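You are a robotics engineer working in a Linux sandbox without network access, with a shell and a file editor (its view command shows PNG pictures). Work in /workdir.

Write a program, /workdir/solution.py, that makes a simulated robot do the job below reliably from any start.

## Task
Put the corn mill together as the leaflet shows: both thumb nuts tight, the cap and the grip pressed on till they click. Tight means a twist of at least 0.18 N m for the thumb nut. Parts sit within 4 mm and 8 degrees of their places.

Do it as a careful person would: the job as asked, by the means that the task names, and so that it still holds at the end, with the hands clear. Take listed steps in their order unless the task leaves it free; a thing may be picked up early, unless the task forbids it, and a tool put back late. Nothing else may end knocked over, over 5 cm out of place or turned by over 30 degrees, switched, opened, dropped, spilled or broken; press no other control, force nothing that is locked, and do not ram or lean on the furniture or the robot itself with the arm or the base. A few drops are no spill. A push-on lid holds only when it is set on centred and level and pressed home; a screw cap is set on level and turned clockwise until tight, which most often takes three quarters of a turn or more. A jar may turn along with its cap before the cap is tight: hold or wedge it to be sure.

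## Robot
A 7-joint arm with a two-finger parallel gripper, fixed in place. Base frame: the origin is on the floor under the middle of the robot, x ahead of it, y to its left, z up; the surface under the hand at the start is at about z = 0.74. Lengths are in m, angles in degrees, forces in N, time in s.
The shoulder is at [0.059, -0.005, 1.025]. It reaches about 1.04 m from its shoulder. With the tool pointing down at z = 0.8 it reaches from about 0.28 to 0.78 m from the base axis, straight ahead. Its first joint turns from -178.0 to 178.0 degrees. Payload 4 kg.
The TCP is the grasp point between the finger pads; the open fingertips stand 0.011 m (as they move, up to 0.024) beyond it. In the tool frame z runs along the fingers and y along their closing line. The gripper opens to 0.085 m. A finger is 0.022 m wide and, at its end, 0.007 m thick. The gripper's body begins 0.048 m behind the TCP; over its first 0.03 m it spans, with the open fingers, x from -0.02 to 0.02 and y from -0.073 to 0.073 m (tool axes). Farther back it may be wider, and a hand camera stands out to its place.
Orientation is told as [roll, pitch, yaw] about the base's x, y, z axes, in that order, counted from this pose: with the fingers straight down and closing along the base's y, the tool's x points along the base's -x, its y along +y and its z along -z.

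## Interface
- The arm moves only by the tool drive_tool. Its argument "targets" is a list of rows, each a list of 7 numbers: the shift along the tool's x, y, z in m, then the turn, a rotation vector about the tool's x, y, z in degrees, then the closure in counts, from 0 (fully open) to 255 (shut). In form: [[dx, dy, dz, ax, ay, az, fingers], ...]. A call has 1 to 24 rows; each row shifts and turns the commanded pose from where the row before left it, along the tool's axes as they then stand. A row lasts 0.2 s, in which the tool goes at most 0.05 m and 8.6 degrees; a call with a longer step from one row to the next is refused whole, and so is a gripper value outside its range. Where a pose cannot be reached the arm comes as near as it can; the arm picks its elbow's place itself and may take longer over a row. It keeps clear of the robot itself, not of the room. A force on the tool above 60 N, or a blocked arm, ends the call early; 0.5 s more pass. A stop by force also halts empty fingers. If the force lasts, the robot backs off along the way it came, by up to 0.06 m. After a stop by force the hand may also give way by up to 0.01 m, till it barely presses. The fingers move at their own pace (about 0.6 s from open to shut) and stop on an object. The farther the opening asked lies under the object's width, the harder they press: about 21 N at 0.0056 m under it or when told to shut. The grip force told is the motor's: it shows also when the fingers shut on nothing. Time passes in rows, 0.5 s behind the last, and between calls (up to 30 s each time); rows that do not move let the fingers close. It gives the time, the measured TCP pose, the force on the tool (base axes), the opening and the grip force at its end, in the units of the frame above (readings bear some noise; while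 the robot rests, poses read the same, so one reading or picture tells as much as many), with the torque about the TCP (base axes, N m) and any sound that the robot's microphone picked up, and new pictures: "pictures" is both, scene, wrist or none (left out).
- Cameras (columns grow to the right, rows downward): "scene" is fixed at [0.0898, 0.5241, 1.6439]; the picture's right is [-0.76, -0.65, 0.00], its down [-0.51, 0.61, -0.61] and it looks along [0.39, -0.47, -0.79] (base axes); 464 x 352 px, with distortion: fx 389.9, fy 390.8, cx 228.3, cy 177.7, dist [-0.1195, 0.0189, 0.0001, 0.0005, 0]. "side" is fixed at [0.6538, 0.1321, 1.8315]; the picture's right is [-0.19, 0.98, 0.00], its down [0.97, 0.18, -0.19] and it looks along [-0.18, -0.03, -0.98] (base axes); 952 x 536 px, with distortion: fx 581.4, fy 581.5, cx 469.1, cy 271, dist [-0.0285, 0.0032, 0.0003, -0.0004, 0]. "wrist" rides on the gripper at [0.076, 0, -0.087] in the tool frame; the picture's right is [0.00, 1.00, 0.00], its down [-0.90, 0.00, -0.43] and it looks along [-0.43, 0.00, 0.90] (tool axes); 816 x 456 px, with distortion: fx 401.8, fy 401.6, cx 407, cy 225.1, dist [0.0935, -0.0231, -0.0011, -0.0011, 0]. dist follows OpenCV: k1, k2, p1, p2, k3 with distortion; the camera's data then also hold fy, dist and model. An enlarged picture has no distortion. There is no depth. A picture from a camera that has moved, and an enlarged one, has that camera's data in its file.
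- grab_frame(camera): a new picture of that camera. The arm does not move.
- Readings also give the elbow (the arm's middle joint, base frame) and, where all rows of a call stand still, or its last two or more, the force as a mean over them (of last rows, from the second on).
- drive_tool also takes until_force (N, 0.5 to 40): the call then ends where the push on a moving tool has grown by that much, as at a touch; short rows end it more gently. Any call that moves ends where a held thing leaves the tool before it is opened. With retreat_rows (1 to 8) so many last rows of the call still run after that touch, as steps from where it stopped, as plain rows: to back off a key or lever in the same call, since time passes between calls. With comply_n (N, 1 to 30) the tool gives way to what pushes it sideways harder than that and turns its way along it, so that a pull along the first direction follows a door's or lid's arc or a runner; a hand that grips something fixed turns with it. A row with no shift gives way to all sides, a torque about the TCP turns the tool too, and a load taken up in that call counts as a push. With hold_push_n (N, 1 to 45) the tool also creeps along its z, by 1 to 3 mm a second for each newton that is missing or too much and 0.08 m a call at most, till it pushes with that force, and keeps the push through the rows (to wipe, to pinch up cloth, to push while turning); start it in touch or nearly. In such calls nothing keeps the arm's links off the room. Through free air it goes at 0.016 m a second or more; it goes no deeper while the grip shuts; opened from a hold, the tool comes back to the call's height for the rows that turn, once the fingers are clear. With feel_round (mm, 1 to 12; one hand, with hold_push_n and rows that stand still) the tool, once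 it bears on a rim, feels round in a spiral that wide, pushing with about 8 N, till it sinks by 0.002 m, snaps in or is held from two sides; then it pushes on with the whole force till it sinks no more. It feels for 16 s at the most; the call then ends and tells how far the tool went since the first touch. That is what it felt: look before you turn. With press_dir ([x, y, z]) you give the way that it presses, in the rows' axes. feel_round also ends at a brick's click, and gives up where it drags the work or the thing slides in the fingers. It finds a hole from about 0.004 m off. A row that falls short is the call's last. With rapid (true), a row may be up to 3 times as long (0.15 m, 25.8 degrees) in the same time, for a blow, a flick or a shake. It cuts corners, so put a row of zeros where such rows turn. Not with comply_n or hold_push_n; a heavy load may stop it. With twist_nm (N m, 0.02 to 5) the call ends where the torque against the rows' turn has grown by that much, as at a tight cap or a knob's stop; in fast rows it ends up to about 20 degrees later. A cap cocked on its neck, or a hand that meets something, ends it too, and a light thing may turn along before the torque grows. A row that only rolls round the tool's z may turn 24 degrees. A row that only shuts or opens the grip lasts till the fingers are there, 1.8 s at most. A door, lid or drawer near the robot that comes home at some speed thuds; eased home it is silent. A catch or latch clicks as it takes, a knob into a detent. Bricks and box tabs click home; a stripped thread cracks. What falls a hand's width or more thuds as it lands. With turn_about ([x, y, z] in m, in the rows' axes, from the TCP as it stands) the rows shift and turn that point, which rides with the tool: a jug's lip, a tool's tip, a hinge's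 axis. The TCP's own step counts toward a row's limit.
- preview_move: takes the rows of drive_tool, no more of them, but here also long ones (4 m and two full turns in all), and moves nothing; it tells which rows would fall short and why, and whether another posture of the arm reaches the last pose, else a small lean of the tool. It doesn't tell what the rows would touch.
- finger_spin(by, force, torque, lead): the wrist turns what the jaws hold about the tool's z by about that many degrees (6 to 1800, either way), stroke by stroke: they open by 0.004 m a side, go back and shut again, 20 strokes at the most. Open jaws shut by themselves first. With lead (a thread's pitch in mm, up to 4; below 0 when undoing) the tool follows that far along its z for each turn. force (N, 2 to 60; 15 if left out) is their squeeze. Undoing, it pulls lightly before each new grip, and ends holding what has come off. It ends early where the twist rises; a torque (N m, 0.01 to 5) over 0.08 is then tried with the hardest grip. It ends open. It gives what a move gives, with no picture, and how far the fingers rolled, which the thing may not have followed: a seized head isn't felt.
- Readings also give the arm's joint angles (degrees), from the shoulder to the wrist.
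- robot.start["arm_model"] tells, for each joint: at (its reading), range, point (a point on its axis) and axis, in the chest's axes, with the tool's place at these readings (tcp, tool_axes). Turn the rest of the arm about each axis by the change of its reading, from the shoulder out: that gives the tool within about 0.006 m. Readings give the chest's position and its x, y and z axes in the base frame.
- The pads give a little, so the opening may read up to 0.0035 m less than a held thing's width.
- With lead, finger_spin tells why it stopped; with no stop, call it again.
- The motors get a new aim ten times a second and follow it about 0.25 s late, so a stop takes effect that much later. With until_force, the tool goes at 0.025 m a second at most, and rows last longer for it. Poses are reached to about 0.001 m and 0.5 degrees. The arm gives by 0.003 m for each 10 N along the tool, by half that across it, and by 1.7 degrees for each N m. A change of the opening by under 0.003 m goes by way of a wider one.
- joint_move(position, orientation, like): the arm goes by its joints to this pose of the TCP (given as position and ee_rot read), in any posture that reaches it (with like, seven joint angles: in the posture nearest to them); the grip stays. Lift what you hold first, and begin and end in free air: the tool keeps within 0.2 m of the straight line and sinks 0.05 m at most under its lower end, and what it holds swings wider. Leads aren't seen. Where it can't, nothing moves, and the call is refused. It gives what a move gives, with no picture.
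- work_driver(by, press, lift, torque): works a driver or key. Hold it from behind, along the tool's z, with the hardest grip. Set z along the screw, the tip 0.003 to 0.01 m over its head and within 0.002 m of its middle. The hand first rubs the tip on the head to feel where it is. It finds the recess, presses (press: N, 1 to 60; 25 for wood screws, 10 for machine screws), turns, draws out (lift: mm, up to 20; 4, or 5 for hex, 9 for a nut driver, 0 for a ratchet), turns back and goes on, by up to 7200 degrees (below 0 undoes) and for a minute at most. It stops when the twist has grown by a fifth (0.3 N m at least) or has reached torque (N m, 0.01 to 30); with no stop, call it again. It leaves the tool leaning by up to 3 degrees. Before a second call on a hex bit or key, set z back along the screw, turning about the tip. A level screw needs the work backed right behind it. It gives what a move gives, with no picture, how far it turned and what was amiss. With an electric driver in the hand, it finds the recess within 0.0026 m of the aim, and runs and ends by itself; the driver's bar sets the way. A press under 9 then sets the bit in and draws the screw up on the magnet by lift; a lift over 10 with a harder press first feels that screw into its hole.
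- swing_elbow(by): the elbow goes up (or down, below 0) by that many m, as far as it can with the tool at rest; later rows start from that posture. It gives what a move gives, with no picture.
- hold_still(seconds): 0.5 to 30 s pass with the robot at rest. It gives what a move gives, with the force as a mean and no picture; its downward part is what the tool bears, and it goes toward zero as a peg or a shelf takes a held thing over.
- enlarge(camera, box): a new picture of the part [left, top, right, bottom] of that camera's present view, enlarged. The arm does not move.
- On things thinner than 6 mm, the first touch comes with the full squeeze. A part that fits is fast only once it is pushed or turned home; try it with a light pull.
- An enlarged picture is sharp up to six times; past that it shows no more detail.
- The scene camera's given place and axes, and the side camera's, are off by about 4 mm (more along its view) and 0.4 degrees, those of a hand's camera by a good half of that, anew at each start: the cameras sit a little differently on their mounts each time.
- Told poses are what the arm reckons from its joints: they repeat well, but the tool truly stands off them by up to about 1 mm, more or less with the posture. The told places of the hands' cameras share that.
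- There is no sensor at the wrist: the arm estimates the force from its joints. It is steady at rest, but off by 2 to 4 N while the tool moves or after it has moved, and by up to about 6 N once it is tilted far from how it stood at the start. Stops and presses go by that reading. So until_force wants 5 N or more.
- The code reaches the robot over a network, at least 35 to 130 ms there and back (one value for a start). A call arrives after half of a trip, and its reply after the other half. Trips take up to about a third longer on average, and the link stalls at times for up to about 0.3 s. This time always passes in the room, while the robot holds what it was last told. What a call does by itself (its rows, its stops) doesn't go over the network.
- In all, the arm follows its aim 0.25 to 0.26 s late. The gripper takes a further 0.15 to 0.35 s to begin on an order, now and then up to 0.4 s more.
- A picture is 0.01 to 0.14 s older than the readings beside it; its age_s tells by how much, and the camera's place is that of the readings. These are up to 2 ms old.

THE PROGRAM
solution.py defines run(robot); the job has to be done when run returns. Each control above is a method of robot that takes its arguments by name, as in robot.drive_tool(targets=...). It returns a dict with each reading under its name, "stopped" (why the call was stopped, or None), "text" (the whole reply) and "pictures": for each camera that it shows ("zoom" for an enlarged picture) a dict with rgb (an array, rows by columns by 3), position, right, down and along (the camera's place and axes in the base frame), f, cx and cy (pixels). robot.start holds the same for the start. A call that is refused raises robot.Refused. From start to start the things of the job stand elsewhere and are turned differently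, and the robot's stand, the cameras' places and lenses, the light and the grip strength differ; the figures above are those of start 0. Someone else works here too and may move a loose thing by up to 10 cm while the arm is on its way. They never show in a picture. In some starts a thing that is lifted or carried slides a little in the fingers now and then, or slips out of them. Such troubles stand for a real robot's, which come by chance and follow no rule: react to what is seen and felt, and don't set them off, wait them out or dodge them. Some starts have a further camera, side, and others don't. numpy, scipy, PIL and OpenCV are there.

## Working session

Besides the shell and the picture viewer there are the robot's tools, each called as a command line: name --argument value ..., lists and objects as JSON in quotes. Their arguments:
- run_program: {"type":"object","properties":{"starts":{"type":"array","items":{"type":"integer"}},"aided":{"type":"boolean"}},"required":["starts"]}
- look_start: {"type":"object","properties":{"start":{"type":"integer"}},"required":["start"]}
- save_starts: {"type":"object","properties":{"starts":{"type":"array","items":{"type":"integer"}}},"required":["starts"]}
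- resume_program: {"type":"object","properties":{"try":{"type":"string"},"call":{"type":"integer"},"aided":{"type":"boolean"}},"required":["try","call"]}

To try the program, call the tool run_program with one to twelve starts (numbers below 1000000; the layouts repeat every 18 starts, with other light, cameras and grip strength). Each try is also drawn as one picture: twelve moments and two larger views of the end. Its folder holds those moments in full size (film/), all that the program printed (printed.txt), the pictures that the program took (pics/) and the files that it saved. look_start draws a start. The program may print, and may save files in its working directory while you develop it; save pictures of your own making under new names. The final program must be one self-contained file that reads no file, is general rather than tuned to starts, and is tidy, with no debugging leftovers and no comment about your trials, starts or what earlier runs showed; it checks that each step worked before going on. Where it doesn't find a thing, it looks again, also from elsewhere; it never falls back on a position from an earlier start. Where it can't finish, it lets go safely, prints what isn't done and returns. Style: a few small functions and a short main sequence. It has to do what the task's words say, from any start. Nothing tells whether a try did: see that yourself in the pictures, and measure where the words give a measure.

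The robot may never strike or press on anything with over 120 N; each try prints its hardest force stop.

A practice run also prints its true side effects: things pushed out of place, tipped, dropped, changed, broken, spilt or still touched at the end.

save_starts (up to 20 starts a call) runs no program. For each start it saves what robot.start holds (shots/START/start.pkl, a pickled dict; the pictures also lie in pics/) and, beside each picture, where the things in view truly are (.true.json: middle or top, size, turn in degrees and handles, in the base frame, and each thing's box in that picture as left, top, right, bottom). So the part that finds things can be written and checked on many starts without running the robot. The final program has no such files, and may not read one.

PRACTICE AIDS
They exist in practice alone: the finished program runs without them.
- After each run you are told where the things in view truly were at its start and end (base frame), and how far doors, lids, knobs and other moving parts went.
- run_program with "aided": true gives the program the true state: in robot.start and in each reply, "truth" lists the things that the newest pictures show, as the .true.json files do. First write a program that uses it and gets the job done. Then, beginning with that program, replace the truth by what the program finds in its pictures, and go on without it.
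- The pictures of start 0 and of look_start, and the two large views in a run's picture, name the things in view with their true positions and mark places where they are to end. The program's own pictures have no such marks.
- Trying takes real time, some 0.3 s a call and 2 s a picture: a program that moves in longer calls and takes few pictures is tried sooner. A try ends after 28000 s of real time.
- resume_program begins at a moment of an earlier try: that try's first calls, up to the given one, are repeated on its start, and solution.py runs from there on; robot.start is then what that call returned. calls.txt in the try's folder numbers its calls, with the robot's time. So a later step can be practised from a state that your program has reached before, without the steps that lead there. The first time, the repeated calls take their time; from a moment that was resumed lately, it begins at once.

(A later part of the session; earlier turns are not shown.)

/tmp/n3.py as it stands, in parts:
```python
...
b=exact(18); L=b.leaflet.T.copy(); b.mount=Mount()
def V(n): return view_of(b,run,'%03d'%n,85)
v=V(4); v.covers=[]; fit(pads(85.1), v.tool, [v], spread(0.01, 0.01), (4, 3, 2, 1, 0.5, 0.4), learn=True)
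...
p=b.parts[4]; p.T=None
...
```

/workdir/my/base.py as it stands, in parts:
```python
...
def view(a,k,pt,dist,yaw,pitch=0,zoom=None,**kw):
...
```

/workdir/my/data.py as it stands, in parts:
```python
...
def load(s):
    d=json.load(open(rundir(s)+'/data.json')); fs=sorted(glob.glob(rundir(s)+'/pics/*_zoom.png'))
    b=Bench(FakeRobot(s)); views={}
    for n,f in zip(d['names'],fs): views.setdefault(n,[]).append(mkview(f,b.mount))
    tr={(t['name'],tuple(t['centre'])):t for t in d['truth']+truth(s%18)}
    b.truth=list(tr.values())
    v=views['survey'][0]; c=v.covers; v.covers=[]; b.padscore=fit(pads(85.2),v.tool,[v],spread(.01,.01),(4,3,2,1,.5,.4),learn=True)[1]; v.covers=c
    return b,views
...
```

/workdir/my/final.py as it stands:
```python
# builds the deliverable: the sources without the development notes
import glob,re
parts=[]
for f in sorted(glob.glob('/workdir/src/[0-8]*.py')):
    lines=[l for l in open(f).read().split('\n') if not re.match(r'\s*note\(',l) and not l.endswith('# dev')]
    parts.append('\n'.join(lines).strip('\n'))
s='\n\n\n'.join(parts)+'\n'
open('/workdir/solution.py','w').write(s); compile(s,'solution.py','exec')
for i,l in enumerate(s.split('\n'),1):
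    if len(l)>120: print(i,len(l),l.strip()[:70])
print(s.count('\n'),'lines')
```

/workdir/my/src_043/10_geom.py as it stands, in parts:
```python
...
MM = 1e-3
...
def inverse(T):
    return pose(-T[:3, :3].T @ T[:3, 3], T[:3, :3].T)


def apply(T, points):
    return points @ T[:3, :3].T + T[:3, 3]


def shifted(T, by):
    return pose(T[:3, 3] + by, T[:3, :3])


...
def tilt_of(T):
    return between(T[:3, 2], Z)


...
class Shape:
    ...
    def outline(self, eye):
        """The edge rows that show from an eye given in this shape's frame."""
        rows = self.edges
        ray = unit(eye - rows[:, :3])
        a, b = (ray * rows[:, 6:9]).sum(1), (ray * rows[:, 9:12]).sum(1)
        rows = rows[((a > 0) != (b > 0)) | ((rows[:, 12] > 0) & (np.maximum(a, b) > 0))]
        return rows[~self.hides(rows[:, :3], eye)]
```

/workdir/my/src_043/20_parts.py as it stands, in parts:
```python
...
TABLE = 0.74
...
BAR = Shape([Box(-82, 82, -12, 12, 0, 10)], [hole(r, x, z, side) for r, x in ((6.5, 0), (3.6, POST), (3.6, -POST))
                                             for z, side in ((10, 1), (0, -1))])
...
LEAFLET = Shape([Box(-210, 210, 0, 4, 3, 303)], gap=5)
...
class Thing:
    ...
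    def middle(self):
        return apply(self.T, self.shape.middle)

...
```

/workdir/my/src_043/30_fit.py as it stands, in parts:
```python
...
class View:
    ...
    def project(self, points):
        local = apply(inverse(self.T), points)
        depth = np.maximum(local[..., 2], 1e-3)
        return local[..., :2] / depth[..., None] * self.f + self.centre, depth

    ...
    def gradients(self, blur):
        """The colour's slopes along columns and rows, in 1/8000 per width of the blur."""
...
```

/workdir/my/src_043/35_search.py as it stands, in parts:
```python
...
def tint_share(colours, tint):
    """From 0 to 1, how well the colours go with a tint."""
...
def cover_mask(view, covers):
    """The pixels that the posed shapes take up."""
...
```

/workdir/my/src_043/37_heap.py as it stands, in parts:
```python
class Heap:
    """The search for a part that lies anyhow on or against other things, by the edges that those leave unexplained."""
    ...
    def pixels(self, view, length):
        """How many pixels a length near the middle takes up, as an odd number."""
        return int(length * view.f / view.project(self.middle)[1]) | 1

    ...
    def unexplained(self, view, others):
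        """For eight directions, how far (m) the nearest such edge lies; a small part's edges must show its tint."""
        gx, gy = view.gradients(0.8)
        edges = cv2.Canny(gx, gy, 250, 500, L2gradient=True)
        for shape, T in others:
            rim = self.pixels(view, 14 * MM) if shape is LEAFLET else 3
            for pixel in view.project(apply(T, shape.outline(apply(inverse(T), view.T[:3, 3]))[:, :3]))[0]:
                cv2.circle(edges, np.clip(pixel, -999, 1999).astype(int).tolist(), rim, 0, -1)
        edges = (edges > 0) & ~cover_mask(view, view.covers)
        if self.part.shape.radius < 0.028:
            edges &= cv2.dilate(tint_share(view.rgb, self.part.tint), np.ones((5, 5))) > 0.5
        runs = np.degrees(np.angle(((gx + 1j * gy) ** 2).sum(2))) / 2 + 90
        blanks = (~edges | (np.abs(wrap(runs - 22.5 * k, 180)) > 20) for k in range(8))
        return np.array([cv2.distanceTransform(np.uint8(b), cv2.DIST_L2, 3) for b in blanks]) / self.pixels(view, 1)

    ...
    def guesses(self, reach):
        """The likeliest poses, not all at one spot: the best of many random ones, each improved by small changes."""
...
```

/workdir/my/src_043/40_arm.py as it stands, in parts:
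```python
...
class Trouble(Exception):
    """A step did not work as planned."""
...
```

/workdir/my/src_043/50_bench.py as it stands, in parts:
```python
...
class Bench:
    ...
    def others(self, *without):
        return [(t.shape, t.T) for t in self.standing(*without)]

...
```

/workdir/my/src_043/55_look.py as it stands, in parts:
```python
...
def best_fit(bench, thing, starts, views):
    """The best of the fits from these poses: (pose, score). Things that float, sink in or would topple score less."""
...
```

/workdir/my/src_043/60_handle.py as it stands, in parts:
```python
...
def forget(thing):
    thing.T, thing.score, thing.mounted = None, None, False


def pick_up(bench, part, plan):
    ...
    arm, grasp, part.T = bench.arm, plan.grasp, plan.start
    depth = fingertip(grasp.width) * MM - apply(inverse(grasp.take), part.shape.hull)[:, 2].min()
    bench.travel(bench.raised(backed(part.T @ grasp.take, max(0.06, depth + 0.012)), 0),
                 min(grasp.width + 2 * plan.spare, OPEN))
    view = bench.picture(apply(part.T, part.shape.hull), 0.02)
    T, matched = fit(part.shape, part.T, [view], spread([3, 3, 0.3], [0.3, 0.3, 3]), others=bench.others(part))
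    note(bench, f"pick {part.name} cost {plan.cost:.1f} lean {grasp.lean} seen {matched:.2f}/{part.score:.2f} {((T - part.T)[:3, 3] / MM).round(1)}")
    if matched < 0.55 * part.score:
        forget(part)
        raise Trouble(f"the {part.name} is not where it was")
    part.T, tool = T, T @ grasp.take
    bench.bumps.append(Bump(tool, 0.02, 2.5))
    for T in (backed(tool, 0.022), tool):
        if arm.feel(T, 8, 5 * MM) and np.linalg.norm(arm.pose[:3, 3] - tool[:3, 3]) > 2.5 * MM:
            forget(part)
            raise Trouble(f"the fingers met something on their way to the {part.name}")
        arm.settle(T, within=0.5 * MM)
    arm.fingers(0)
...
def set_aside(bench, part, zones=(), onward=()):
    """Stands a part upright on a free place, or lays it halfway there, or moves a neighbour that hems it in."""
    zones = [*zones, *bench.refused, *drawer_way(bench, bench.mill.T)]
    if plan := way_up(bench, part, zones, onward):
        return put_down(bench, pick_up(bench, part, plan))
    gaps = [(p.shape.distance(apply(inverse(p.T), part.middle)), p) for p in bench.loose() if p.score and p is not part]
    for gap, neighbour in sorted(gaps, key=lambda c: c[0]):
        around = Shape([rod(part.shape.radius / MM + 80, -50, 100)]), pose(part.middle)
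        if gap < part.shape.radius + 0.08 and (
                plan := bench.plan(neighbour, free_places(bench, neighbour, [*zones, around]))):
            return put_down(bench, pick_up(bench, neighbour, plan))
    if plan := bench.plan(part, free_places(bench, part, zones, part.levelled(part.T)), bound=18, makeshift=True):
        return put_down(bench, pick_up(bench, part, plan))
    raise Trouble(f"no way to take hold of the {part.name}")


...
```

View /workdir/my/m.png

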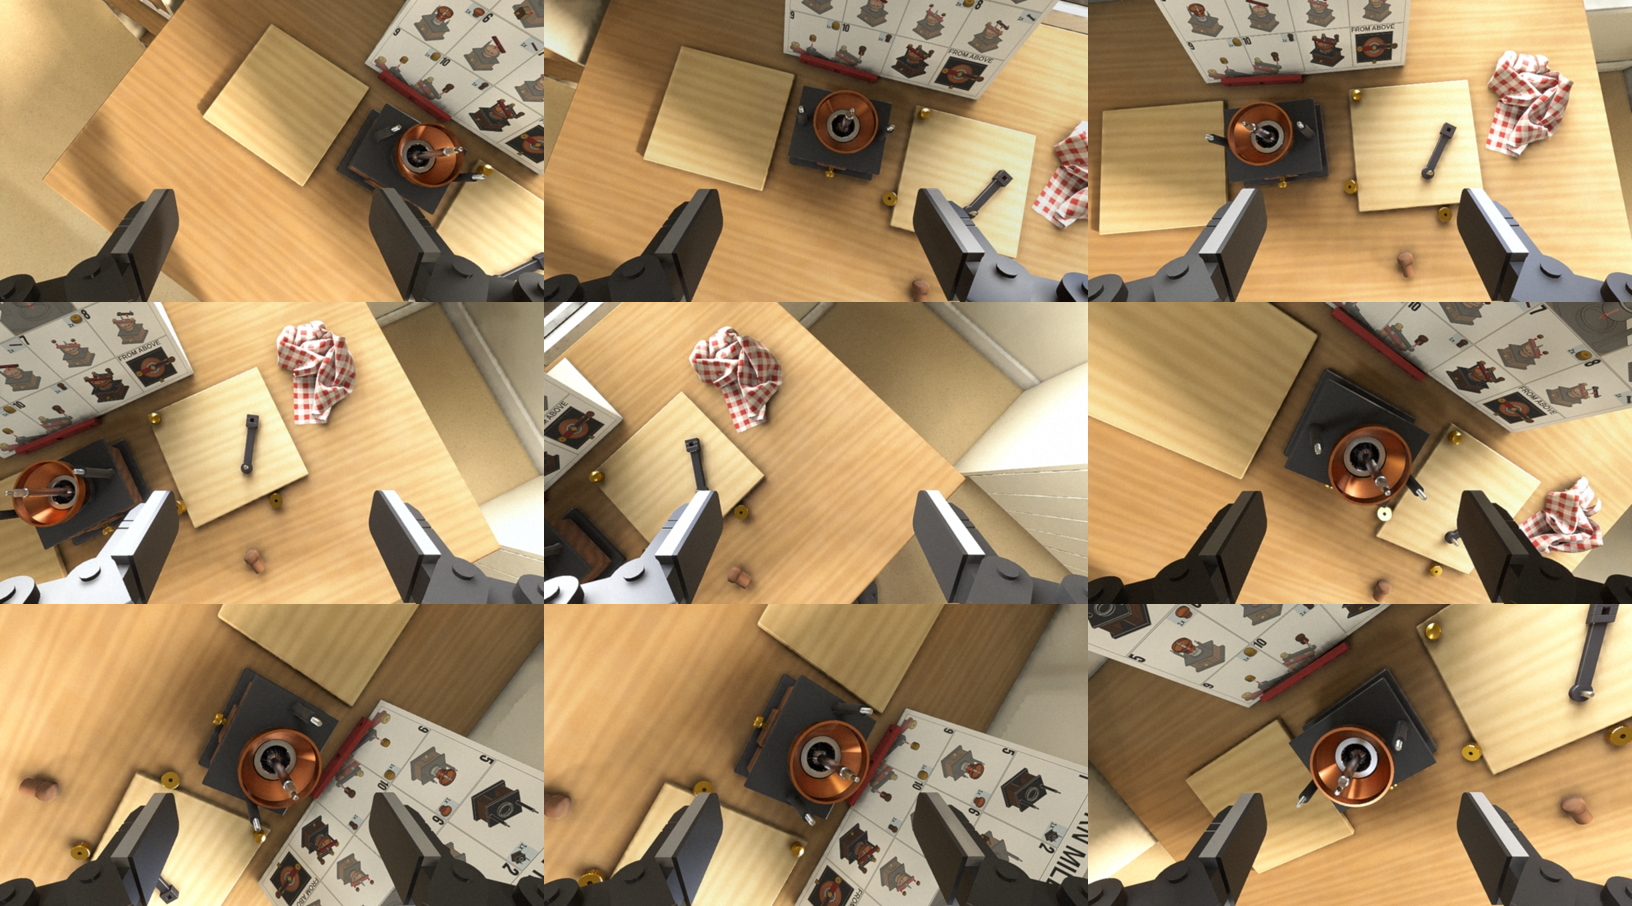

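```bash
cd /workdir && python3 - <<'E'
import re
f='src/37_heap.py'; s=open(f).read()
old=s[s.index('        """For eight directions, how far (m) the nearest such edge lies;'):s.index('        runs = np.degrees(np.angle')]
new='''        """For eight directions, how far (m) the nearest such edge lies; small or red parts go by their tint too."""
        gx, gy = view.gradients(0.8)
        edges = cv2.Canny(gx, gy, 250, 500, L2gradient=True)
        by_tint = self.part.shape.radius < 0.028 or self.part.tint == "red"
        for shape, T in others:
            rim = self.pixels(view, 14 * MM) if shape is LEAFLET and not by_tint else 3
            for pixel in view.project(apply(T, shape.outline(apply(inverse(T), view.T[:3, 3]))[:, :3]))[0]:
                cv2.circle(edges, np.clip(pixel, -999, 1999).astype(int).tolist(), rim, 0, -1)
        edges = (edges > 0) & ~cover_mask(view, view.covers)
        if by_tint:
            edges &= cv2.dilate(tint_share(view.rgb, self.part.tint), np.ones((5, 5))) > 0.5
'''
open(f,'w').write(s.replace(old,new))
f='src/60_handle.py'; s=open(f).read()
s=s.replace('''    raise Trouble(f"no way to take hold of the {part.name}")''','''    forget(part)
    raise Trouble(f"no way to take hold of the {part.name}")''')
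open(f,'w').write(s)
E
cat > /tmp/n4.py <<'E'
exec(open('/tmp/n3.py').read().split('rv=[')[0])
rv=[V(n) for n in (275,278,280,284)]
for k in range(4):
    t0=time.process_time(); p.T=None
    H=Heap(p,np.r_[b.mill.middle[:2],TABLE+.08],rv,b.others(p)); G=H.guesses(.15)
    T,sc=best_fit(b,p,G+[shifted(b.mill.T@p.home,h*MM*Z) for h in (0,6,17)],rv); print(apply(T,BAR.middle).round(4),round(tilt_of(T)),round(sc,2),round(time.process_time()-t0),flush=True)
    if k==0:
        ims=[np.where((cv2.dilate(tint_share(v.rgb,'red'),np.ones((5,5)))>.5)[...,None],v.rgb,v.rgb//4) for v in rv]
        cv2.imwrite('/workdir/my/m.png',np.vstack([np.hstack(ims[:2]),np.hstack(ims[2:])])[...,::-1])
E
(python3 /tmp/n4.py > /tmp/n4.txt 2>&1 &) ; python3 -c "
import pickle; print(list(pickle.load(open('/workdir/my/heaptrue.pkl','rb'))))"; timeout 200 python3 my/heape.py src; cat /tmp/n4.txt; grep -n "set_aside(" src/*.py
```

```text
['022_start86/heap369', '025_start109/heap433', '025_start125/heap354', '026_start109/heap1421', '026_start115/heap1222', '026_start115/heap853', '026_start125/heap1191', '026_start125/heap724', '027_start140/heap750', '026_start120/heap319', '026_start113/heap353', '026_start113/heap416', '026_start113/heap493', '026_start115/heap458', '026_start115/heap551', '027_start130/heap365', '027_start130/heap407', '027_start130/heap522', '027_start130/heap565', '027_start130/heap740', '027_start130/heap826', '039_start244/heap637', '039_start244/heap738', '039_start244/heap818']
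start86/heap369      ring    e   1.3 n  2 10s
start109/heap433     hopper  e   1.2 n  2 12s
start125/heap354     ring    e   3.1 n  0 10s
start109/heap1421    cap     e   1.0 n  4 10s
start115/heap1222    nut     e   1.3 n  4 10s
start115/heap853     nut     e   0.4 n  3 9s
start125/heap1191    nut     e   0.6 n  3 9s
start125/heap724     nut     e   0.8 n  2 9s
start140/heap750     hopper  e   2.1 n  1 11s
start120/heap319     spindle e   0.8 n  2 10s
start113/heap353     spindle e   2.5 n  1 10s
start113/heap416     spindle e   2.1 n  1 10s
start113/heap493     spindle e   1.7 n  2 10s
start115/heap458     spindle e   0.5 n  2 10s
start115/heap551     spindle e   0.6 n  2 9s
start130/heap365     spindle e   5.7 n  0 10s
start130/heap407     spindle e   7.2 n  0 9s
start130/heap522     spindle e   4.4 n  0 9s
start130/heap565     spindle e   5.5 n  0 10s
start130/heap740     spindle e   6.2 n  0 9s
start130/heap826     spindle e   4.1 n  0 9s
start244/heap637     spindle e   0.4 n  2 10s
start244/heap738     spindle e   0.3 n  2 9s
start244/heap818     spindle e   1.1 n  2 10s
17 of 24
leaflet [-2.1 -1.3  0.9] 0.09778982865063202
[0.7745 0.142  0.7518] 90 0.72 14
[0.7745 0.142  0.7518] 90 0.72 13
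[0.7745 0.142  0.7518] 90 0.72 15
[0.7745 0.142  0.7518] 90 0.72 14
src/60_handle.py:214:def set_aside(bench, part, zones=(), onward=()):
src/60_handle.py:238:        set_aside(bench, part, onward=(goals, entry, part.lean, 8))
src/70_steps.py:95:            set_aside(bench, parts[0], swept + yard + way)
src/70_steps.py:312:                set_aside(bench, crank)
```

```bash
cd /workdir; diff -r src my/src_043; cmp solution.py my/final_043.py && echo same; ls shots | tr '\n' ' '
```

```text
diff -r src/37_heap.py my/src_043/37_heap.py
34c34
<         """For eight directions, how far (m) the nearest such edge lies; small or red parts go by their tint too."""
---
>         """For eight directions, how far (m) the nearest such edge lies; a small part's edges must show its tint."""
37d36
<         by_tint = self.part.shape.radius < 0.028 or self.part.tint == "red"
39c38
<             rim = self.pixels(view, 14 * MM) if shape is LEAFLET and not by_tint else 3
---
>             rim = self.pixels(view, 14 * MM) if shape is LEAFLET else 3
43c42
<         if by_tint:
---
>         if self.part.shape.radius < 0.028:
diff -r src/60_handle.py my/src_043/60_handle.py
227d226
<     forget(part)
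same
0 1 10 11 12 13 14 15 16 17 2 244 3 4 5 6 7 8 9 
```

save_starts --starts '[270]'

```text
shots/270: start.pkl, pics/000_scene.true.json, pics/000_wrist.true.json, pics/000_side.true.json
```

```bash
cd /workdir && python3 my/final.py && python3 my/unused.py; cp solution.py my/final_044.py; rm -rf my/src_044; cp -r src my/src_044; diff my/final_043.py solution.py
```

```text
2267 lines
long fit 35
[]
undefined set()
795c795
<         """For eight directions, how far (m) the nearest such edge lies; a small part's edges must show its tint."""
---
>         """For eight directions, how far (m) the nearest such edge lies; small or red parts go by their tint too."""
797a798
>         by_tint = self.part.shape.radius < 0.028 or self.part.tint == "red"
799c800
<             rim = self.pixels(view, 14 * MM) if shape is LEAFLET else 3
---
>             rim = self.pixels(view, 14 * MM) if shape is LEAFLET and not by_tint else 3
803c804
<         if self.part.shape.radius < 0.028:
---
>         if by_tint:
1809a1811
>     forget(part)
```

run_program --starts '[270,282,283,284,285,286,287,288,289,290,291]'

```text
start 270: the program ran to its end; ended at 1295 s after 624 calls; force stops 0; side effects: none; picture: runs/045_start270/film.png
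truly, at the start (base frame, m): mill body middle [0.636, 0.107, 0.825], turned -87.0 degrees; meal drawer middle [0.467, 0.183, 0.76], turned 64.0 degrees; burr ring middle [0.44, 0.31, 0.753], turned -177.0 degrees; burr spindle middle [0.571, 0.467, 0.815], turned 133.0 degrees; copper hopper middle [0.623, 0.334, 0.778], turned -174.0 degrees; bridge bar middle [0.705, -0.16, 0.757], turned -90.0 degrees; mill crank middle [0.595, -0.202, 0.767], turned 149.0 degrees; thumb nut middle [0.54, -0.025, 0.75], turned 114.0 degrees; thumb nut middle [0.471, -0.203, 0.747], turned -70.0 degrees; spindle cap middle [0.722, -0.051, 0.761], turned 91.0 degrees; crank grip middle [0.386, -0.117, 0.754], turned -72.0 degrees; crank board middle [0.615, -0.16, 0.746], turned -90.0 degrees; checked napkin middle [0.69, -0.402, 0.758], its own corners [[0.743, -0.369, 0.741], [0.776, -0.425, 0.763], [0.693, -0.465, 0.741], [0.596, -0.306, 0.741]], 24% lying open
truly, at the end (base frame, m): mill body middle [0.636, 0.107, 0.825], turned -87.0 degrees; meal drawer middle [0.611, 0.107, 0.774], turned -87.0 degrees; burr ring middle [0.637, 0.107, 0.835], turned -4.0 degrees; burr spindle middle [0.636, 0.107, 0.885], turned -87.0 degrees; copper hopper middle [0.636, 0.108, 0.858], turned 167.0 degrees; bridge bar middle [0.636, 0.107, 0.897], turned 93.0 degrees; mill crank middle [0.637, 0.059, 0.934], turned -88.0 degrees; thumb nut middle [0.639, 0.039, 0.909], turned -103.0 degrees; thumb nut middle [0.632, 0.175, 0.909], turned -8.0 degrees; spindle cap middle [0.636, 0.107, 0.948], turned 110.0 degrees; crank grip middle [0.639, 0.01, 0.947], turned 14.0 degrees; crank board middle [0.615, -0.16, 0.746], turned -90.0 degrees; mill leaflet middle [0.878, 0.053, 0.873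], turned -89.0 degrees
Mounting the crank: stopped in row 18: the held thing left the tool.
Mounting the grip: stopped in row 16: the held thing left the tool.
The mill is put together.

start 282: the program ran to its end; ended at 2446 s after 1225 calls; force stops 0; side effects: mill nut0 on the floor; picture: runs/045_start282/film.png
truly, at the start (base frame, m): mill body middle [0.548, 0.101, 0.825], turned -145.0 degrees; meal drawer middle [0.444, 0.384, 0.76], turned -171.0 degrees; burr ring middle [0.721, 0.145, 0.753], turned -67.0 degrees; burr spindle middle [0.55, 0.471, 0.815], turned -154.0 degrees; copper hopper middle [0.653, 0.347, 0.778], turned 104.0 degrees; bridge bar middle [0.735, -0.093, 0.757], turned -94.0 degrees; mill crank middle [0.642, -0.213, 0.767], turned -77.0 degrees; thumb nut middle [0.46, -0.205, 0.747], turned 119.0 degrees; thumb nut middle [0.475, -0.053, 0.747], turned -121.0 degrees; spindle cap middle [0.522, -0.325, 0.749], turned 118.0 degrees; crank grip middle [0.457, -0.101, 0.761], turned 10.0 degrees; checked napkin middle [0.69, -0.402, 0.758], its own corners [[0.743, -0.369, 0.741], [0.776, -0.425, 0.763], [0.693, -0.465, 0.741], [0.596, -0.306, 0.741]], 24% lying open; crank board middle [0.615, -0.16, 0.746], turned -90.0 degrees
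truly, at the end (base frame, m): mill body middle [0.548, 0.101, 0.825], turned -145.0 degrees; meal drawer middle [0.534, 0.122, 0.774], turned -145.0 degrees; burr ring middle [0.548, 0.101, 0.835], turned -77.0 degrees; burr spindle middle [0.548, 0.102, 0.885], turned -33.0 degrees; copper hopper middle [0.547, 0.103, 0.858], turned 76.0 degrees; bridge bar middle [0.548, 0.102, 0.897], turned -145.0 degrees; mill crank middle [0.642, -0.213, 0.767], turned -77.0 degrees; thumb nut middle [0.771, 0.593, 0.014], turned -127.0 degrees; thumb nut middle [0.475, -0.053, 0.747], turned -121.0 degrees; spindle cap middle [0.522, -0.325, 0.749], turned 118.0 degrees; crank grip middle [0.457, -0.101, 0.761], turned 10.0 degrees
Mounting the drawer: stopped in row 8: the held thing left the tool.
Mounting the ring: stopped in row 7: the held thing left the tool.
Mounting the nut: stopped in row 1: the held thing left the tool.
Mounting the nut: stopped in row 7: the held thing left the tool.
Mounting the nut: stopped in row 24: the held thing left the tool.
Mounting the nut: no way to take hold of the nut.
Mounting the nut: no way to take hold of the nut.
Mounting the nut: no way to take hold of the nut.
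Mounting the nut: the nut is not to be found.
Mounting the nut: the nut is not to be found.
Not done: nut, nut, crank, cap, grip.

start 283: the program ran to its end; ended at 1293 s after 571 calls; force stops 0; side effects: none; picture: runs/045_start283/film.png
truly, at the start (base frame, m): mill body middle [0.649, 0.111, 0.825], turned 100.0 degrees; meal drawer middle [0.613, 0.276, 0.772], turned -93.0 degrees; burr ring middle [0.412, 0.233, 0.753], turned -143.0 degrees; burr spindle middle [0.465, 0.372, 0.815], turned -171.0 degrees; copper hopper middle [0.635, 0.491, 0.776], turned -143.0 degrees; bridge bar middle [0.705, -0.16, 0.757], turned -90.0 degrees; mill crank middle [0.451, 0.06, 0.755], turned 106.0 degrees; thumb nut middle [0.6, -0.025, 0.75], turned -124.0 degrees; thumb nut middle [0.438, -0.113, 0.747], turned 117.0 degrees; spindle cap middle [0.76, -0.213, 0.749], turned 172.0 degrees; crank grip middle [0.641, -0.214, 0.773], turned -17.0 degrees; crank board middle [0.615, -0.16, 0.746], turned -90.0 degrees; checked napkin middle [0.69, -0.402, 0.758], its own corners [[0.743, -0.369, 0.741], [0.776, -0.425, 0.763], [0.693, -0.465, 0.741], [0.596, -0.306, 0.741]], 24% lying open
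truly, at the end (base frame, m): mill body middle [0.567, 0.096, 0.825], turned 107.0 degrees; meal drawer middle [0.592, 0.102, 0.774], turned 107.0 degrees; burr ring middle [0.567, 0.096, 0.835], turned 122.0 degrees; burr spindle middle [0.568, 0.096, 0.885], turned -164.0 degrees; copper hopper middle [0.568, 0.097, 0.858], turned -96.0 degrees; bridge bar middle [0.568, 0.097, 0.897], turned 107.0 degrees; mill crank middle [0.555, 0.143, 0.934], turned 106.0 degrees; thumb nut middle [0.548, 0.161, 0.909], turned -164.0 degrees; thumb nut middle [0.587, 0.031, 0.909], turned 88.0 degrees; spindle cap middle [0.568, 0.096, 0.948], turned -67.0 degrees; crank grip middle [0.541, 0.189, 0.947], turned -125.0 degrees; hopper board middle [0.582, 0.358, 0.746], turned -93.0 degrees
Mounting the bar: the fingers met something on their way to the bar.
The mill is put together.

start 284: the program ran to its end; ended at 1296 s after 533 calls; force stops 0; side effects: none; picture: runs/045_start284/film.png
truly, at the start (base frame, m): mill body middle [0.692, 0.023, 0.825], turned -88.0 degrees; meal drawer middle [0.744, 0.236, 0.772], turned 128.0 degrees; burr ring middle [0.48, 0.237, 0.753], turned -48.0 degrees; burr spindle middle [0.545, 0.143, 0.803], turned 170.0 degrees; copper hopper middle [0.771, 0.408, 0.772], turned 138.0 degrees; bridge bar middle [0.73, -0.205, 0.757], turned -137.0 degrees; mill crank middle [0.536, -0.076, 0.755], turned 13.0 degrees; thumb nut middle [0.522, -0.003, 0.747], turned 84.0 degrees; thumb nut middle [0.623, -0.287, 0.759], turned 39.0 degrees; spindle cap middle [0.502, -0.192, 0.749], turned -4.0 degrees; crank grip middle [0.701, -0.1, 0.773], turned 80.0 degrees
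truly, at the end (base frame, m): mill body middle [0.692, 0.023, 0.825], turned -88.0 degrees; meal drawer middle [0.667, 0.022, 0.774], turned -88.0 degrees; burr ring middle [0.691, 0.023, 0.835], turned -133.0 degrees; burr spindle middle [0.692, 0.024, 0.885], turned 2.0 degrees; copper hopper middle [0.691, 0.024, 0.858], turned 61.0 degrees; bridge bar middle [0.692, 0.024, 0.897], turned -88.0 degrees; mill crank middle [0.695, -0.024, 0.934], turned -87.0 degrees; thumb nut middle [0.689, 0.091, 0.909], turned 113.0 degrees; thumb nut middle [0.694, -0.045, 0.909], turned -34.0 degrees; spindle cap middle [0.692, 0.024, 0.948], turned 52.0 degrees; crank grip middle [0.698, -0.072, 0.947], turned -90.0 degrees; crank board middle [0.665, -0.21, 0.746], turned -90.0 degrees; mill leaflet middle [0.923, 0.008, 0.873], turned -89.0 degrees
Mounting the drawer: the fingers did not shut on the nut as they should.
Mounting the drawer: stopped in row 15: the held thing left the tool.
The mill is put together.

start 285: the program ran to its end; ended at 1668 s after 812 calls; force stops 0; side effects: none; picture: runs/045_start285/film.png
truly, at the start (base frame, m): mill body middle [0.577, -0.435, 0.825], turned -113.0 degrees; meal drawer middle [0.654, -0.09, 0.772], turned -141.0 degrees; burr ring middle [0.567, -0.145, 0.76], turned -1.0 degrees; burr spindle middle [0.433, -0.297, 0.803], turned 43.0 degrees; copper hopper middle [0.846, -0.17, 0.778], turned 110.0 degrees; bridge bar middle [0.405, -0.739, 0.754], turned 180.0 degrees; mill crank middle [0.299, -0.502, 0.767], turned 124.0 degrees; thumb nut middle [0.287, -0.414, 0.747], turned 61.0 degrees; thumb nut middle [0.372, -0.474, 0.759], turned 77.0 degrees; spindle cap middle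 [0.155, -0.539, 0.751], turned 46.0 degrees; crank grip middle [0.213, -0.511, 0.761], turned 35.0 degrees; hopper board middle [0.71, -0.196, 0.746], turned -127.0 degrees
truly, at the end (base frame, m): mill body middle [0.536, -0.397, 0.825], turned -114.0 degrees; meal drawer middle [0.513, -0.387, 0.774], turned -114.0 degrees; burr ring middle [0.537, -0.397, 0.835], turned 72.0 degrees; burr spindle middle [0.537, -0.397, 0.885], turned -114.0 degrees; copper hopper middle [0.537, -0.396, 0.858], turned -17.0 degrees; bridge bar middle [0.536, -0.397, 0.897], turned -114.0 degrees; mill crank middle [0.517, -0.441, 0.934], turned -114.0 degrees; thumb nut middle [0.564, -0.335, 0.909], turned 138.0 degrees; thumb nut middle [0.509, -0.459, 0.909], turned -98.0 degrees; spindle cap middle [0.536, -0.397, 0.948], turned 150.0 degrees; crank grip middle [0.498, -0.485, 0.947], turned -75.0 degrees; mill leaflet middle [0.724, -0.597, 0.873], turned -135.0 degrees
Mounting the bar: stopped in row 9: the held thing left the tool.
Mounting the bar: the mill is not where it was.
Mounting the nut: stopped in row 10: the held thing left the tool.
Mounting the cap: stopped in row 14: the held thing left the tool.
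The mill is put together.

start 286: the program ran to its end; ended at 1214 s after 551 calls; force stops 0; side effects: none; picture: runs/045_start286/film.png
truly, at the start (base frame, m): mill body middle [0.625, -0.025, 0.825], turned -92.0 degrees; meal drawer middle [0.431, 0.194, 0.76], turned -3.0 degrees; burr ring middle [0.509, 0.263, 0.765], turned 100.0 degrees; burr spindle middle [0.605, 0.381, 0.815], turned 137.0 degrees; copper hopper middle [0.637, 0.296, 0.778], turned -171.0 degrees; bridge bar middle [0.391, -0.213, 0.745], turned 36.0 degrees; mill crank middle [0.745, -0.012, 0.755], turned 83.0 degrees; thumb nut middle [0.704, -0.277, 0.759], turned -51.0 degrees; thumb nut middle [0.508, 0.019, 0.747], turned 65.0 degrees; spindle cap middle [0.584, -0.361, 0.761], turned 161.0 degrees; crank grip middle [0.762, -0.296, 0.761], turned -56.0 degrees; crank board middle [0.62, -0.263, 0.746], turned -91.0 degrees
truly, at the end (base frame, m): mill body middle [0.625, -0.025, 0.825], turned -92.0 degrees; meal drawer middle [0.6, -0.024, 0.774], turned -92.0 degrees; burr ring middle [0.626, -0.024, 0.835], turned -91.0 degrees; burr spindle middle [0.626, -0.026, 0.885], turned -92.0 degrees; copper hopper middle [0.625, -0.026, 0.858], turned -123.0 degrees; bridge bar middle [0.626, -0.025, 0.897], turned -92.0 degrees; mill crank middle [0.623, -0.074, 0.934], turned -93.0 degrees; thumb nut middle [0.622, -0.093, 0.909], turned 36.0 degrees; thumb nut middle [0.628, 0.043, 0.909], turned 159.0 degrees; spindle cap middle [0.626, -0.026, 0.948], turned -81.0 degrees; crank grip middle [0.621, -0.122, 0.947], turned -112.0 degrees; crank board middle [0.62, -0.263, 0.746], turned -91.0 degrees
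Mounting the nut: the fingers did not shut on the nut as they should.
The mill is put together.

start 287: the program ran to its end; ended at 1196 s after 548 calls; force stops 0; side effects: none; picture: runs/045_start287/film.png
truly, at the start (base frame, m): mill body middle [0.646, 0.075, 0.825], turned -87.0 degrees; meal drawer middle [0.623, 0.271, 0.772], turned 166.0 degrees; burr ring middle [0.439, 0.366, 0.753], turned -178.0 degrees; burr spindle middle [0.536, 0.455, 0.815], turned -48.0 degrees; copper hopper middle [0.72, 0.429, 0.778], turned 20.0 degrees; bridge bar middle [0.678, -0.18, 0.757], turned -93.0 degrees; mill crank middle [0.569, -0.168, 0.767], turned -160.0 degrees; thumb nut middle [0.451, 0.022, 0.747], turned 59.0 degrees; thumb nut middle [0.646, -0.048, 0.759], turned 127.0 degrees; spindle cap middle [0.557, -0.267, 0.761], turned -69.0 degrees; crank grip middle [0.5, 0.088, 0.761], turned -149.0 degrees; crank board middle [0.615, -0.16, 0.746], turned -90.0 degrees
truly, at the end (base frame, m): mill body middle [0.646, 0.075, 0.825], turned -87.0 degrees; meal drawer middle [0.621, 0.075, 0.774], turned -87.0 degrees; burr ring middle [0.646, 0.075, 0.835], turned -3.0 degrees; burr spindle middle [0.646, 0.075, 0.885], turned 92.0 degrees; copper hopper middle [0.646, 0.076, 0.858], turned 137.0 degrees; bridge bar middle [0.645, 0.075, 0.897], turned 93.0 degrees; mill crank middle [0.647, 0.027, 0.934], turned -88.0 degrees; thumb nut middle [0.643, 0.143, 0.909], turned 94.0 degrees; thumb nut middle [0.649, 0.008, 0.909], turned -77.0 degrees; spindle cap middle [0.646, 0.075, 0.948], turned 38.0 degrees; crank grip middle [0.648, -0.021, 0.947], turned -133.0 degrees; mill leaflet middle [0.89, 0.072, 0.873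], turned -88.0 degrees; crank board middle [0.615, -0.16, 0.746], turned -90.0 degrees; hopper board middle [0.62, 0.346, 0.746], turned -96.0 degrees
Mounting the crank: the crank is not where it was.
The mill is put together.

start 288: the program ran to its end; ended at 1158 s after 536 calls; force stops 0; side effects: none; picture: runs/045_start288/film.png
truly, at the start (base frame, m): mill body middle [0.636, 0.107, 0.825], turned -87.0 degrees; meal drawer middle [0.467, 0.183, 0.76], turned 64.0 degrees; burr ring middle [0.44, 0.31, 0.753], turned -177.0 degrees; burr spindle middle [0.571, 0.467, 0.815], turned 133.0 degrees; copper hopper middle [0.623, 0.334, 0.778], turned -174.0 degrees; bridge bar middle [0.705, -0.16, 0.757], turned -90.0 degrees; mill crank middle [0.595, -0.202, 0.767], turned 149.0 degrees; thumb nut middle [0.54, -0.025, 0.75], turned 114.0 degrees; thumb nut middle [0.471, -0.203, 0.747], turned -70.0 degrees; spindle cap middle [0.722, -0.051, 0.761], turned 91.0 degrees; crank grip middle [0.386, -0.117, 0.754], turned -72.0 degrees; hopper board middle [0.615, 0.35, 0.746], turned -90.0 degrees
truly, at the end (base frame, m): mill body middle [0.636, 0.107, 0.825], turned -87.0 degrees; meal drawer middle [0.611, 0.107, 0.774], turned -87.0 degrees; burr ring middle [0.637, 0.107, 0.835], turned -2.0 degrees; burr spindle middle [0.637, 0.108, 0.885], turned -178.0 degrees; copper hopper middle [0.636, 0.107, 0.858], turned -173.0 degrees; bridge bar middle [0.636, 0.108, 0.897], turned -87.0 degrees; mill crank middle [0.638, 0.06, 0.934], turned -88.0 degrees; thumb nut middle [0.639, 0.039, 0.909], turned -100.0 degrees; thumb nut middle [0.632, 0.175, 0.909], turned -11.0 degrees; spindle cap middle [0.636,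 0.108, 0.948], turned 169.0 degrees; crank grip middle [0.64, 0.012, 0.947], turned -146.0 degrees; crank board middle [0.615, -0.16, 0.746], turned -90.0 degrees; mill leaflet middle [0.878, 0.053, 0.873], turned -89.0 degrees
Mounting the hopper: the fingers did not shut on the hopper as they should.
The mill is put together.

start 289: the program ran to its end; ended at 3506 s after 1543 calls; force stops 0; side effects: none; picture: runs/045_start289/film.png
truly, at the start (base frame, m): mill body middle [0.661, 0.137, 0.825], turned -32.0 degrees; meal drawer middle [0.68, 0.327, 0.772], turned -122.0 degrees; burr ring middle [0.504, 0.427, 0.765], turned 61.0 degrees; burr spindle middle [0.584, 0.472, 0.815], turned -176.0 degrees; copper hopper middle [0.737, 0.5, 0.778], turned 67.0 degrees; bridge bar middle [0.52, -0.226, 0.757], turned 7.0 degrees; mill crank middle [0.748, -0.196, 0.766], turned -34.0 degrees; thumb nut middle [0.451, 0.283, 0.747], turned 104.0 degrees; thumb nut middle [0.486, 0.184, 0.747], turned 19.0 degrees; spindle cap middle [0.758, -0.11, 0.749], turned 115.0 degrees; crank grip middle [0.493, 0.009, 0.773], turned 178.0 degrees
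truly, at the end (base frame, m): mill body middle [0.626, 0.129, 0.825], turned -37.0 degrees; meal drawer middle [0.611, 0.109, 0.774], turned -37.0 degrees; burr ring middle [0.626, 0.129, 0.835], turned 47.0 degrees; burr spindle middle [0.625, 0.129, 0.885], turned 52.0 degrees; copper hopper middle [0.626, 0.129, 0.858], turned -1.0 degrees; bridge bar middle [0.625, 0.129, 0.897], turned -37.0 degrees; mill crank middle [0.663, 0.101, 0.934], turned -37.0 degrees; thumb nut middle [0.571, 0.169, 0.909], turned 126.0 degrees; thumb nut middle [0.68, 0.088, 0.909], turned -145.0 degrees; spindle cap middle [0.682, -0.283, 0.751], turned 144.0 degrees; crank grip middle [0.522, -0.132, 0.773], turned 133.0 degrees; mill leaflet middle [0.89, 0.12, 0.873], turned -89.0 degrees; crank board middle [0.615, -0.11, 0.746], turned -90.0 degrees
Mounting the nut: stopped in row 3: the held thing left the tool.
Mounting the cap: stopped in row 9: the held thing left the tool.
Mounting the cap: the cap is not to be found.
Mounting the cap: the cap is not to be found.
Mounting the cap: the cap is not to be found.
Mounting the cap: the cap is not to be found.
Mounting the cap: the cap is not to be found.
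Mounting the cap: the cap is not to be found.
Mounting the cap: the cap is not to be found.
Not done: cap, grip.

start 290: the program ran to its end; ended at 1096 s after 495 calls; force stops 0; side effects: none; picture: runs/045_start290/film.png
truly, at the start (base frame, m): mill body middle [0.67, 0.01, 0.825], turned 81.0 degrees; meal drawer middle [0.581, 0.375, 0.772], turned 24.0 degrees; burr ring middle [0.448, 0.066, 0.753], turned -70.0 degrees; burr spindle middle [0.677, 0.226, 0.815], turned 116.0 degrees; copper hopper middle [0.708, 0.431, 0.774], turned 50.0 degrees; bridge bar middle [0.629, -0.136, 0.754], turned -170.0 degrees; mill crank middle [0.494, -0.092, 0.755], turned -61.0 degrees; thumb nut middle [0.46, -0.235, 0.747], turned 107.0 degrees; thumb nut middle [0.518, -0.213, 0.759], turned -122.0 degrees; spindle cap middle [0.637, -0.326, 0.761], turned 138.0 degrees; crank grip middle [0.651, -0.38, 0.773], turned -54.0 degrees
truly, at the end (base frame, m): mill body middle [0.578, 0.009, 0.825], turned 83.0 degrees; meal drawer middle [0.602, 0.005, 0.774], turned 83.0 degrees; burr ring middle [0.578, 0.008, 0.835], turned 109.0 degrees; burr spindle middle [0.577, 0.008, 0.885], turned 83.0 degrees; copper hopper middle [0.579, 0.008, 0.858], turned -121.0 degrees; bridge bar middle [0.578, 0.009, 0.897], turned -97.0 degrees; mill crank middle [0.583, 0.056, 0.934], turned 83.0 degrees; thumb nut middle [0.585, 0.076, 0.909], turned -34.0 degrees; thumb nut middle [0.57, -0.059, 0.909], turned -45.0 degrees; spindle cap middle [0.577, 0.008, 0.948], turned 72.0 degrees; crank grip middle [0.589, 0.104, 0.947], turned 90.0 degrees; hopper board middle [0.631, 0.275, 0.746], turned -82.0 degrees
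The mill is put together.

start 291: the program ran to its end; ended at 1228 s after 569 calls; force stops 0; side effects: none; picture: runs/045_start291/film.png
truly, at the start (base frame, m): mill body middle [0.551, -0.426, 0.825], turned -133.0 degrees; meal drawer middle [0.646, -0.331, 0.772], turned 43.0 degrees; burr ring middle [0.599, -0.19, 0.765], turned -93.0 degrees; burr spindle middle [0.708, -0.154, 0.815], turned -14.0 degrees; copper hopper middle [0.801, -0.254, 0.778], turned 111.0 degrees; bridge bar middle [0.221, -0.613, 0.757], turned 52.0 degrees; mill crank middle [0.456, -0.552, 0.767], turned 145.0 degrees; thumb nut middle [0.451, -0.279, 0.747], turned 60.0 degrees; thumb nut middle [0.286, -0.686, 0.759], turned 9.0 degrees; spindle cap middle [0.27, -0.409, 0.751], turned -130.0 degrees; crank grip middle [0.366, -0.414, 0.761], turned -146.0 degrees; hopper board middle [0.691, -0.218, 0.746], turned -129.0 degrees
truly, at the end (base frame, m): mill body middle [0.551, -0.426, 0.825], turned -133.0 degrees; meal drawer middle [0.532, -0.41, 0.774], turned -133.0 degrees; burr ring middle [0.551, -0.426, 0.835], turned 89.0 degrees; burr spindle middle [0.551, -0.426, 0.885], turned 137.0 degrees; copper hopper middle [0.55, -0.427, 0.858], turned 59.0 degrees; bridge bar middle [0.552, -0.426, 0.897], turned -133.0 degrees; mill crank middle [0.518, -0.461, 0.934], turned -133.0 degrees; thumb nut middle [0.597, -0.376, 0.909], turned -116.0 degrees; thumb nut middle [0.505, -0.476, 0.909], turned 95.0 degrees; spindle cap middle [0.551, -0.426, 0.948], turned 127.0 degrees; crank grip middle [0.485, -0.496, 0.947], turned 86.0 degrees; crank board middle [0.345, -0.586, 0.746], turned -133.0 degrees; mill leaflet middle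 [0.709, -0.602, 0.873], turned -132.0 degrees
Mounting the drawer: stopped in row 3: the held thing left the tool.
Mounting the nut: stopped in row 12: the held thing left the tool.
The mill is put together.
```

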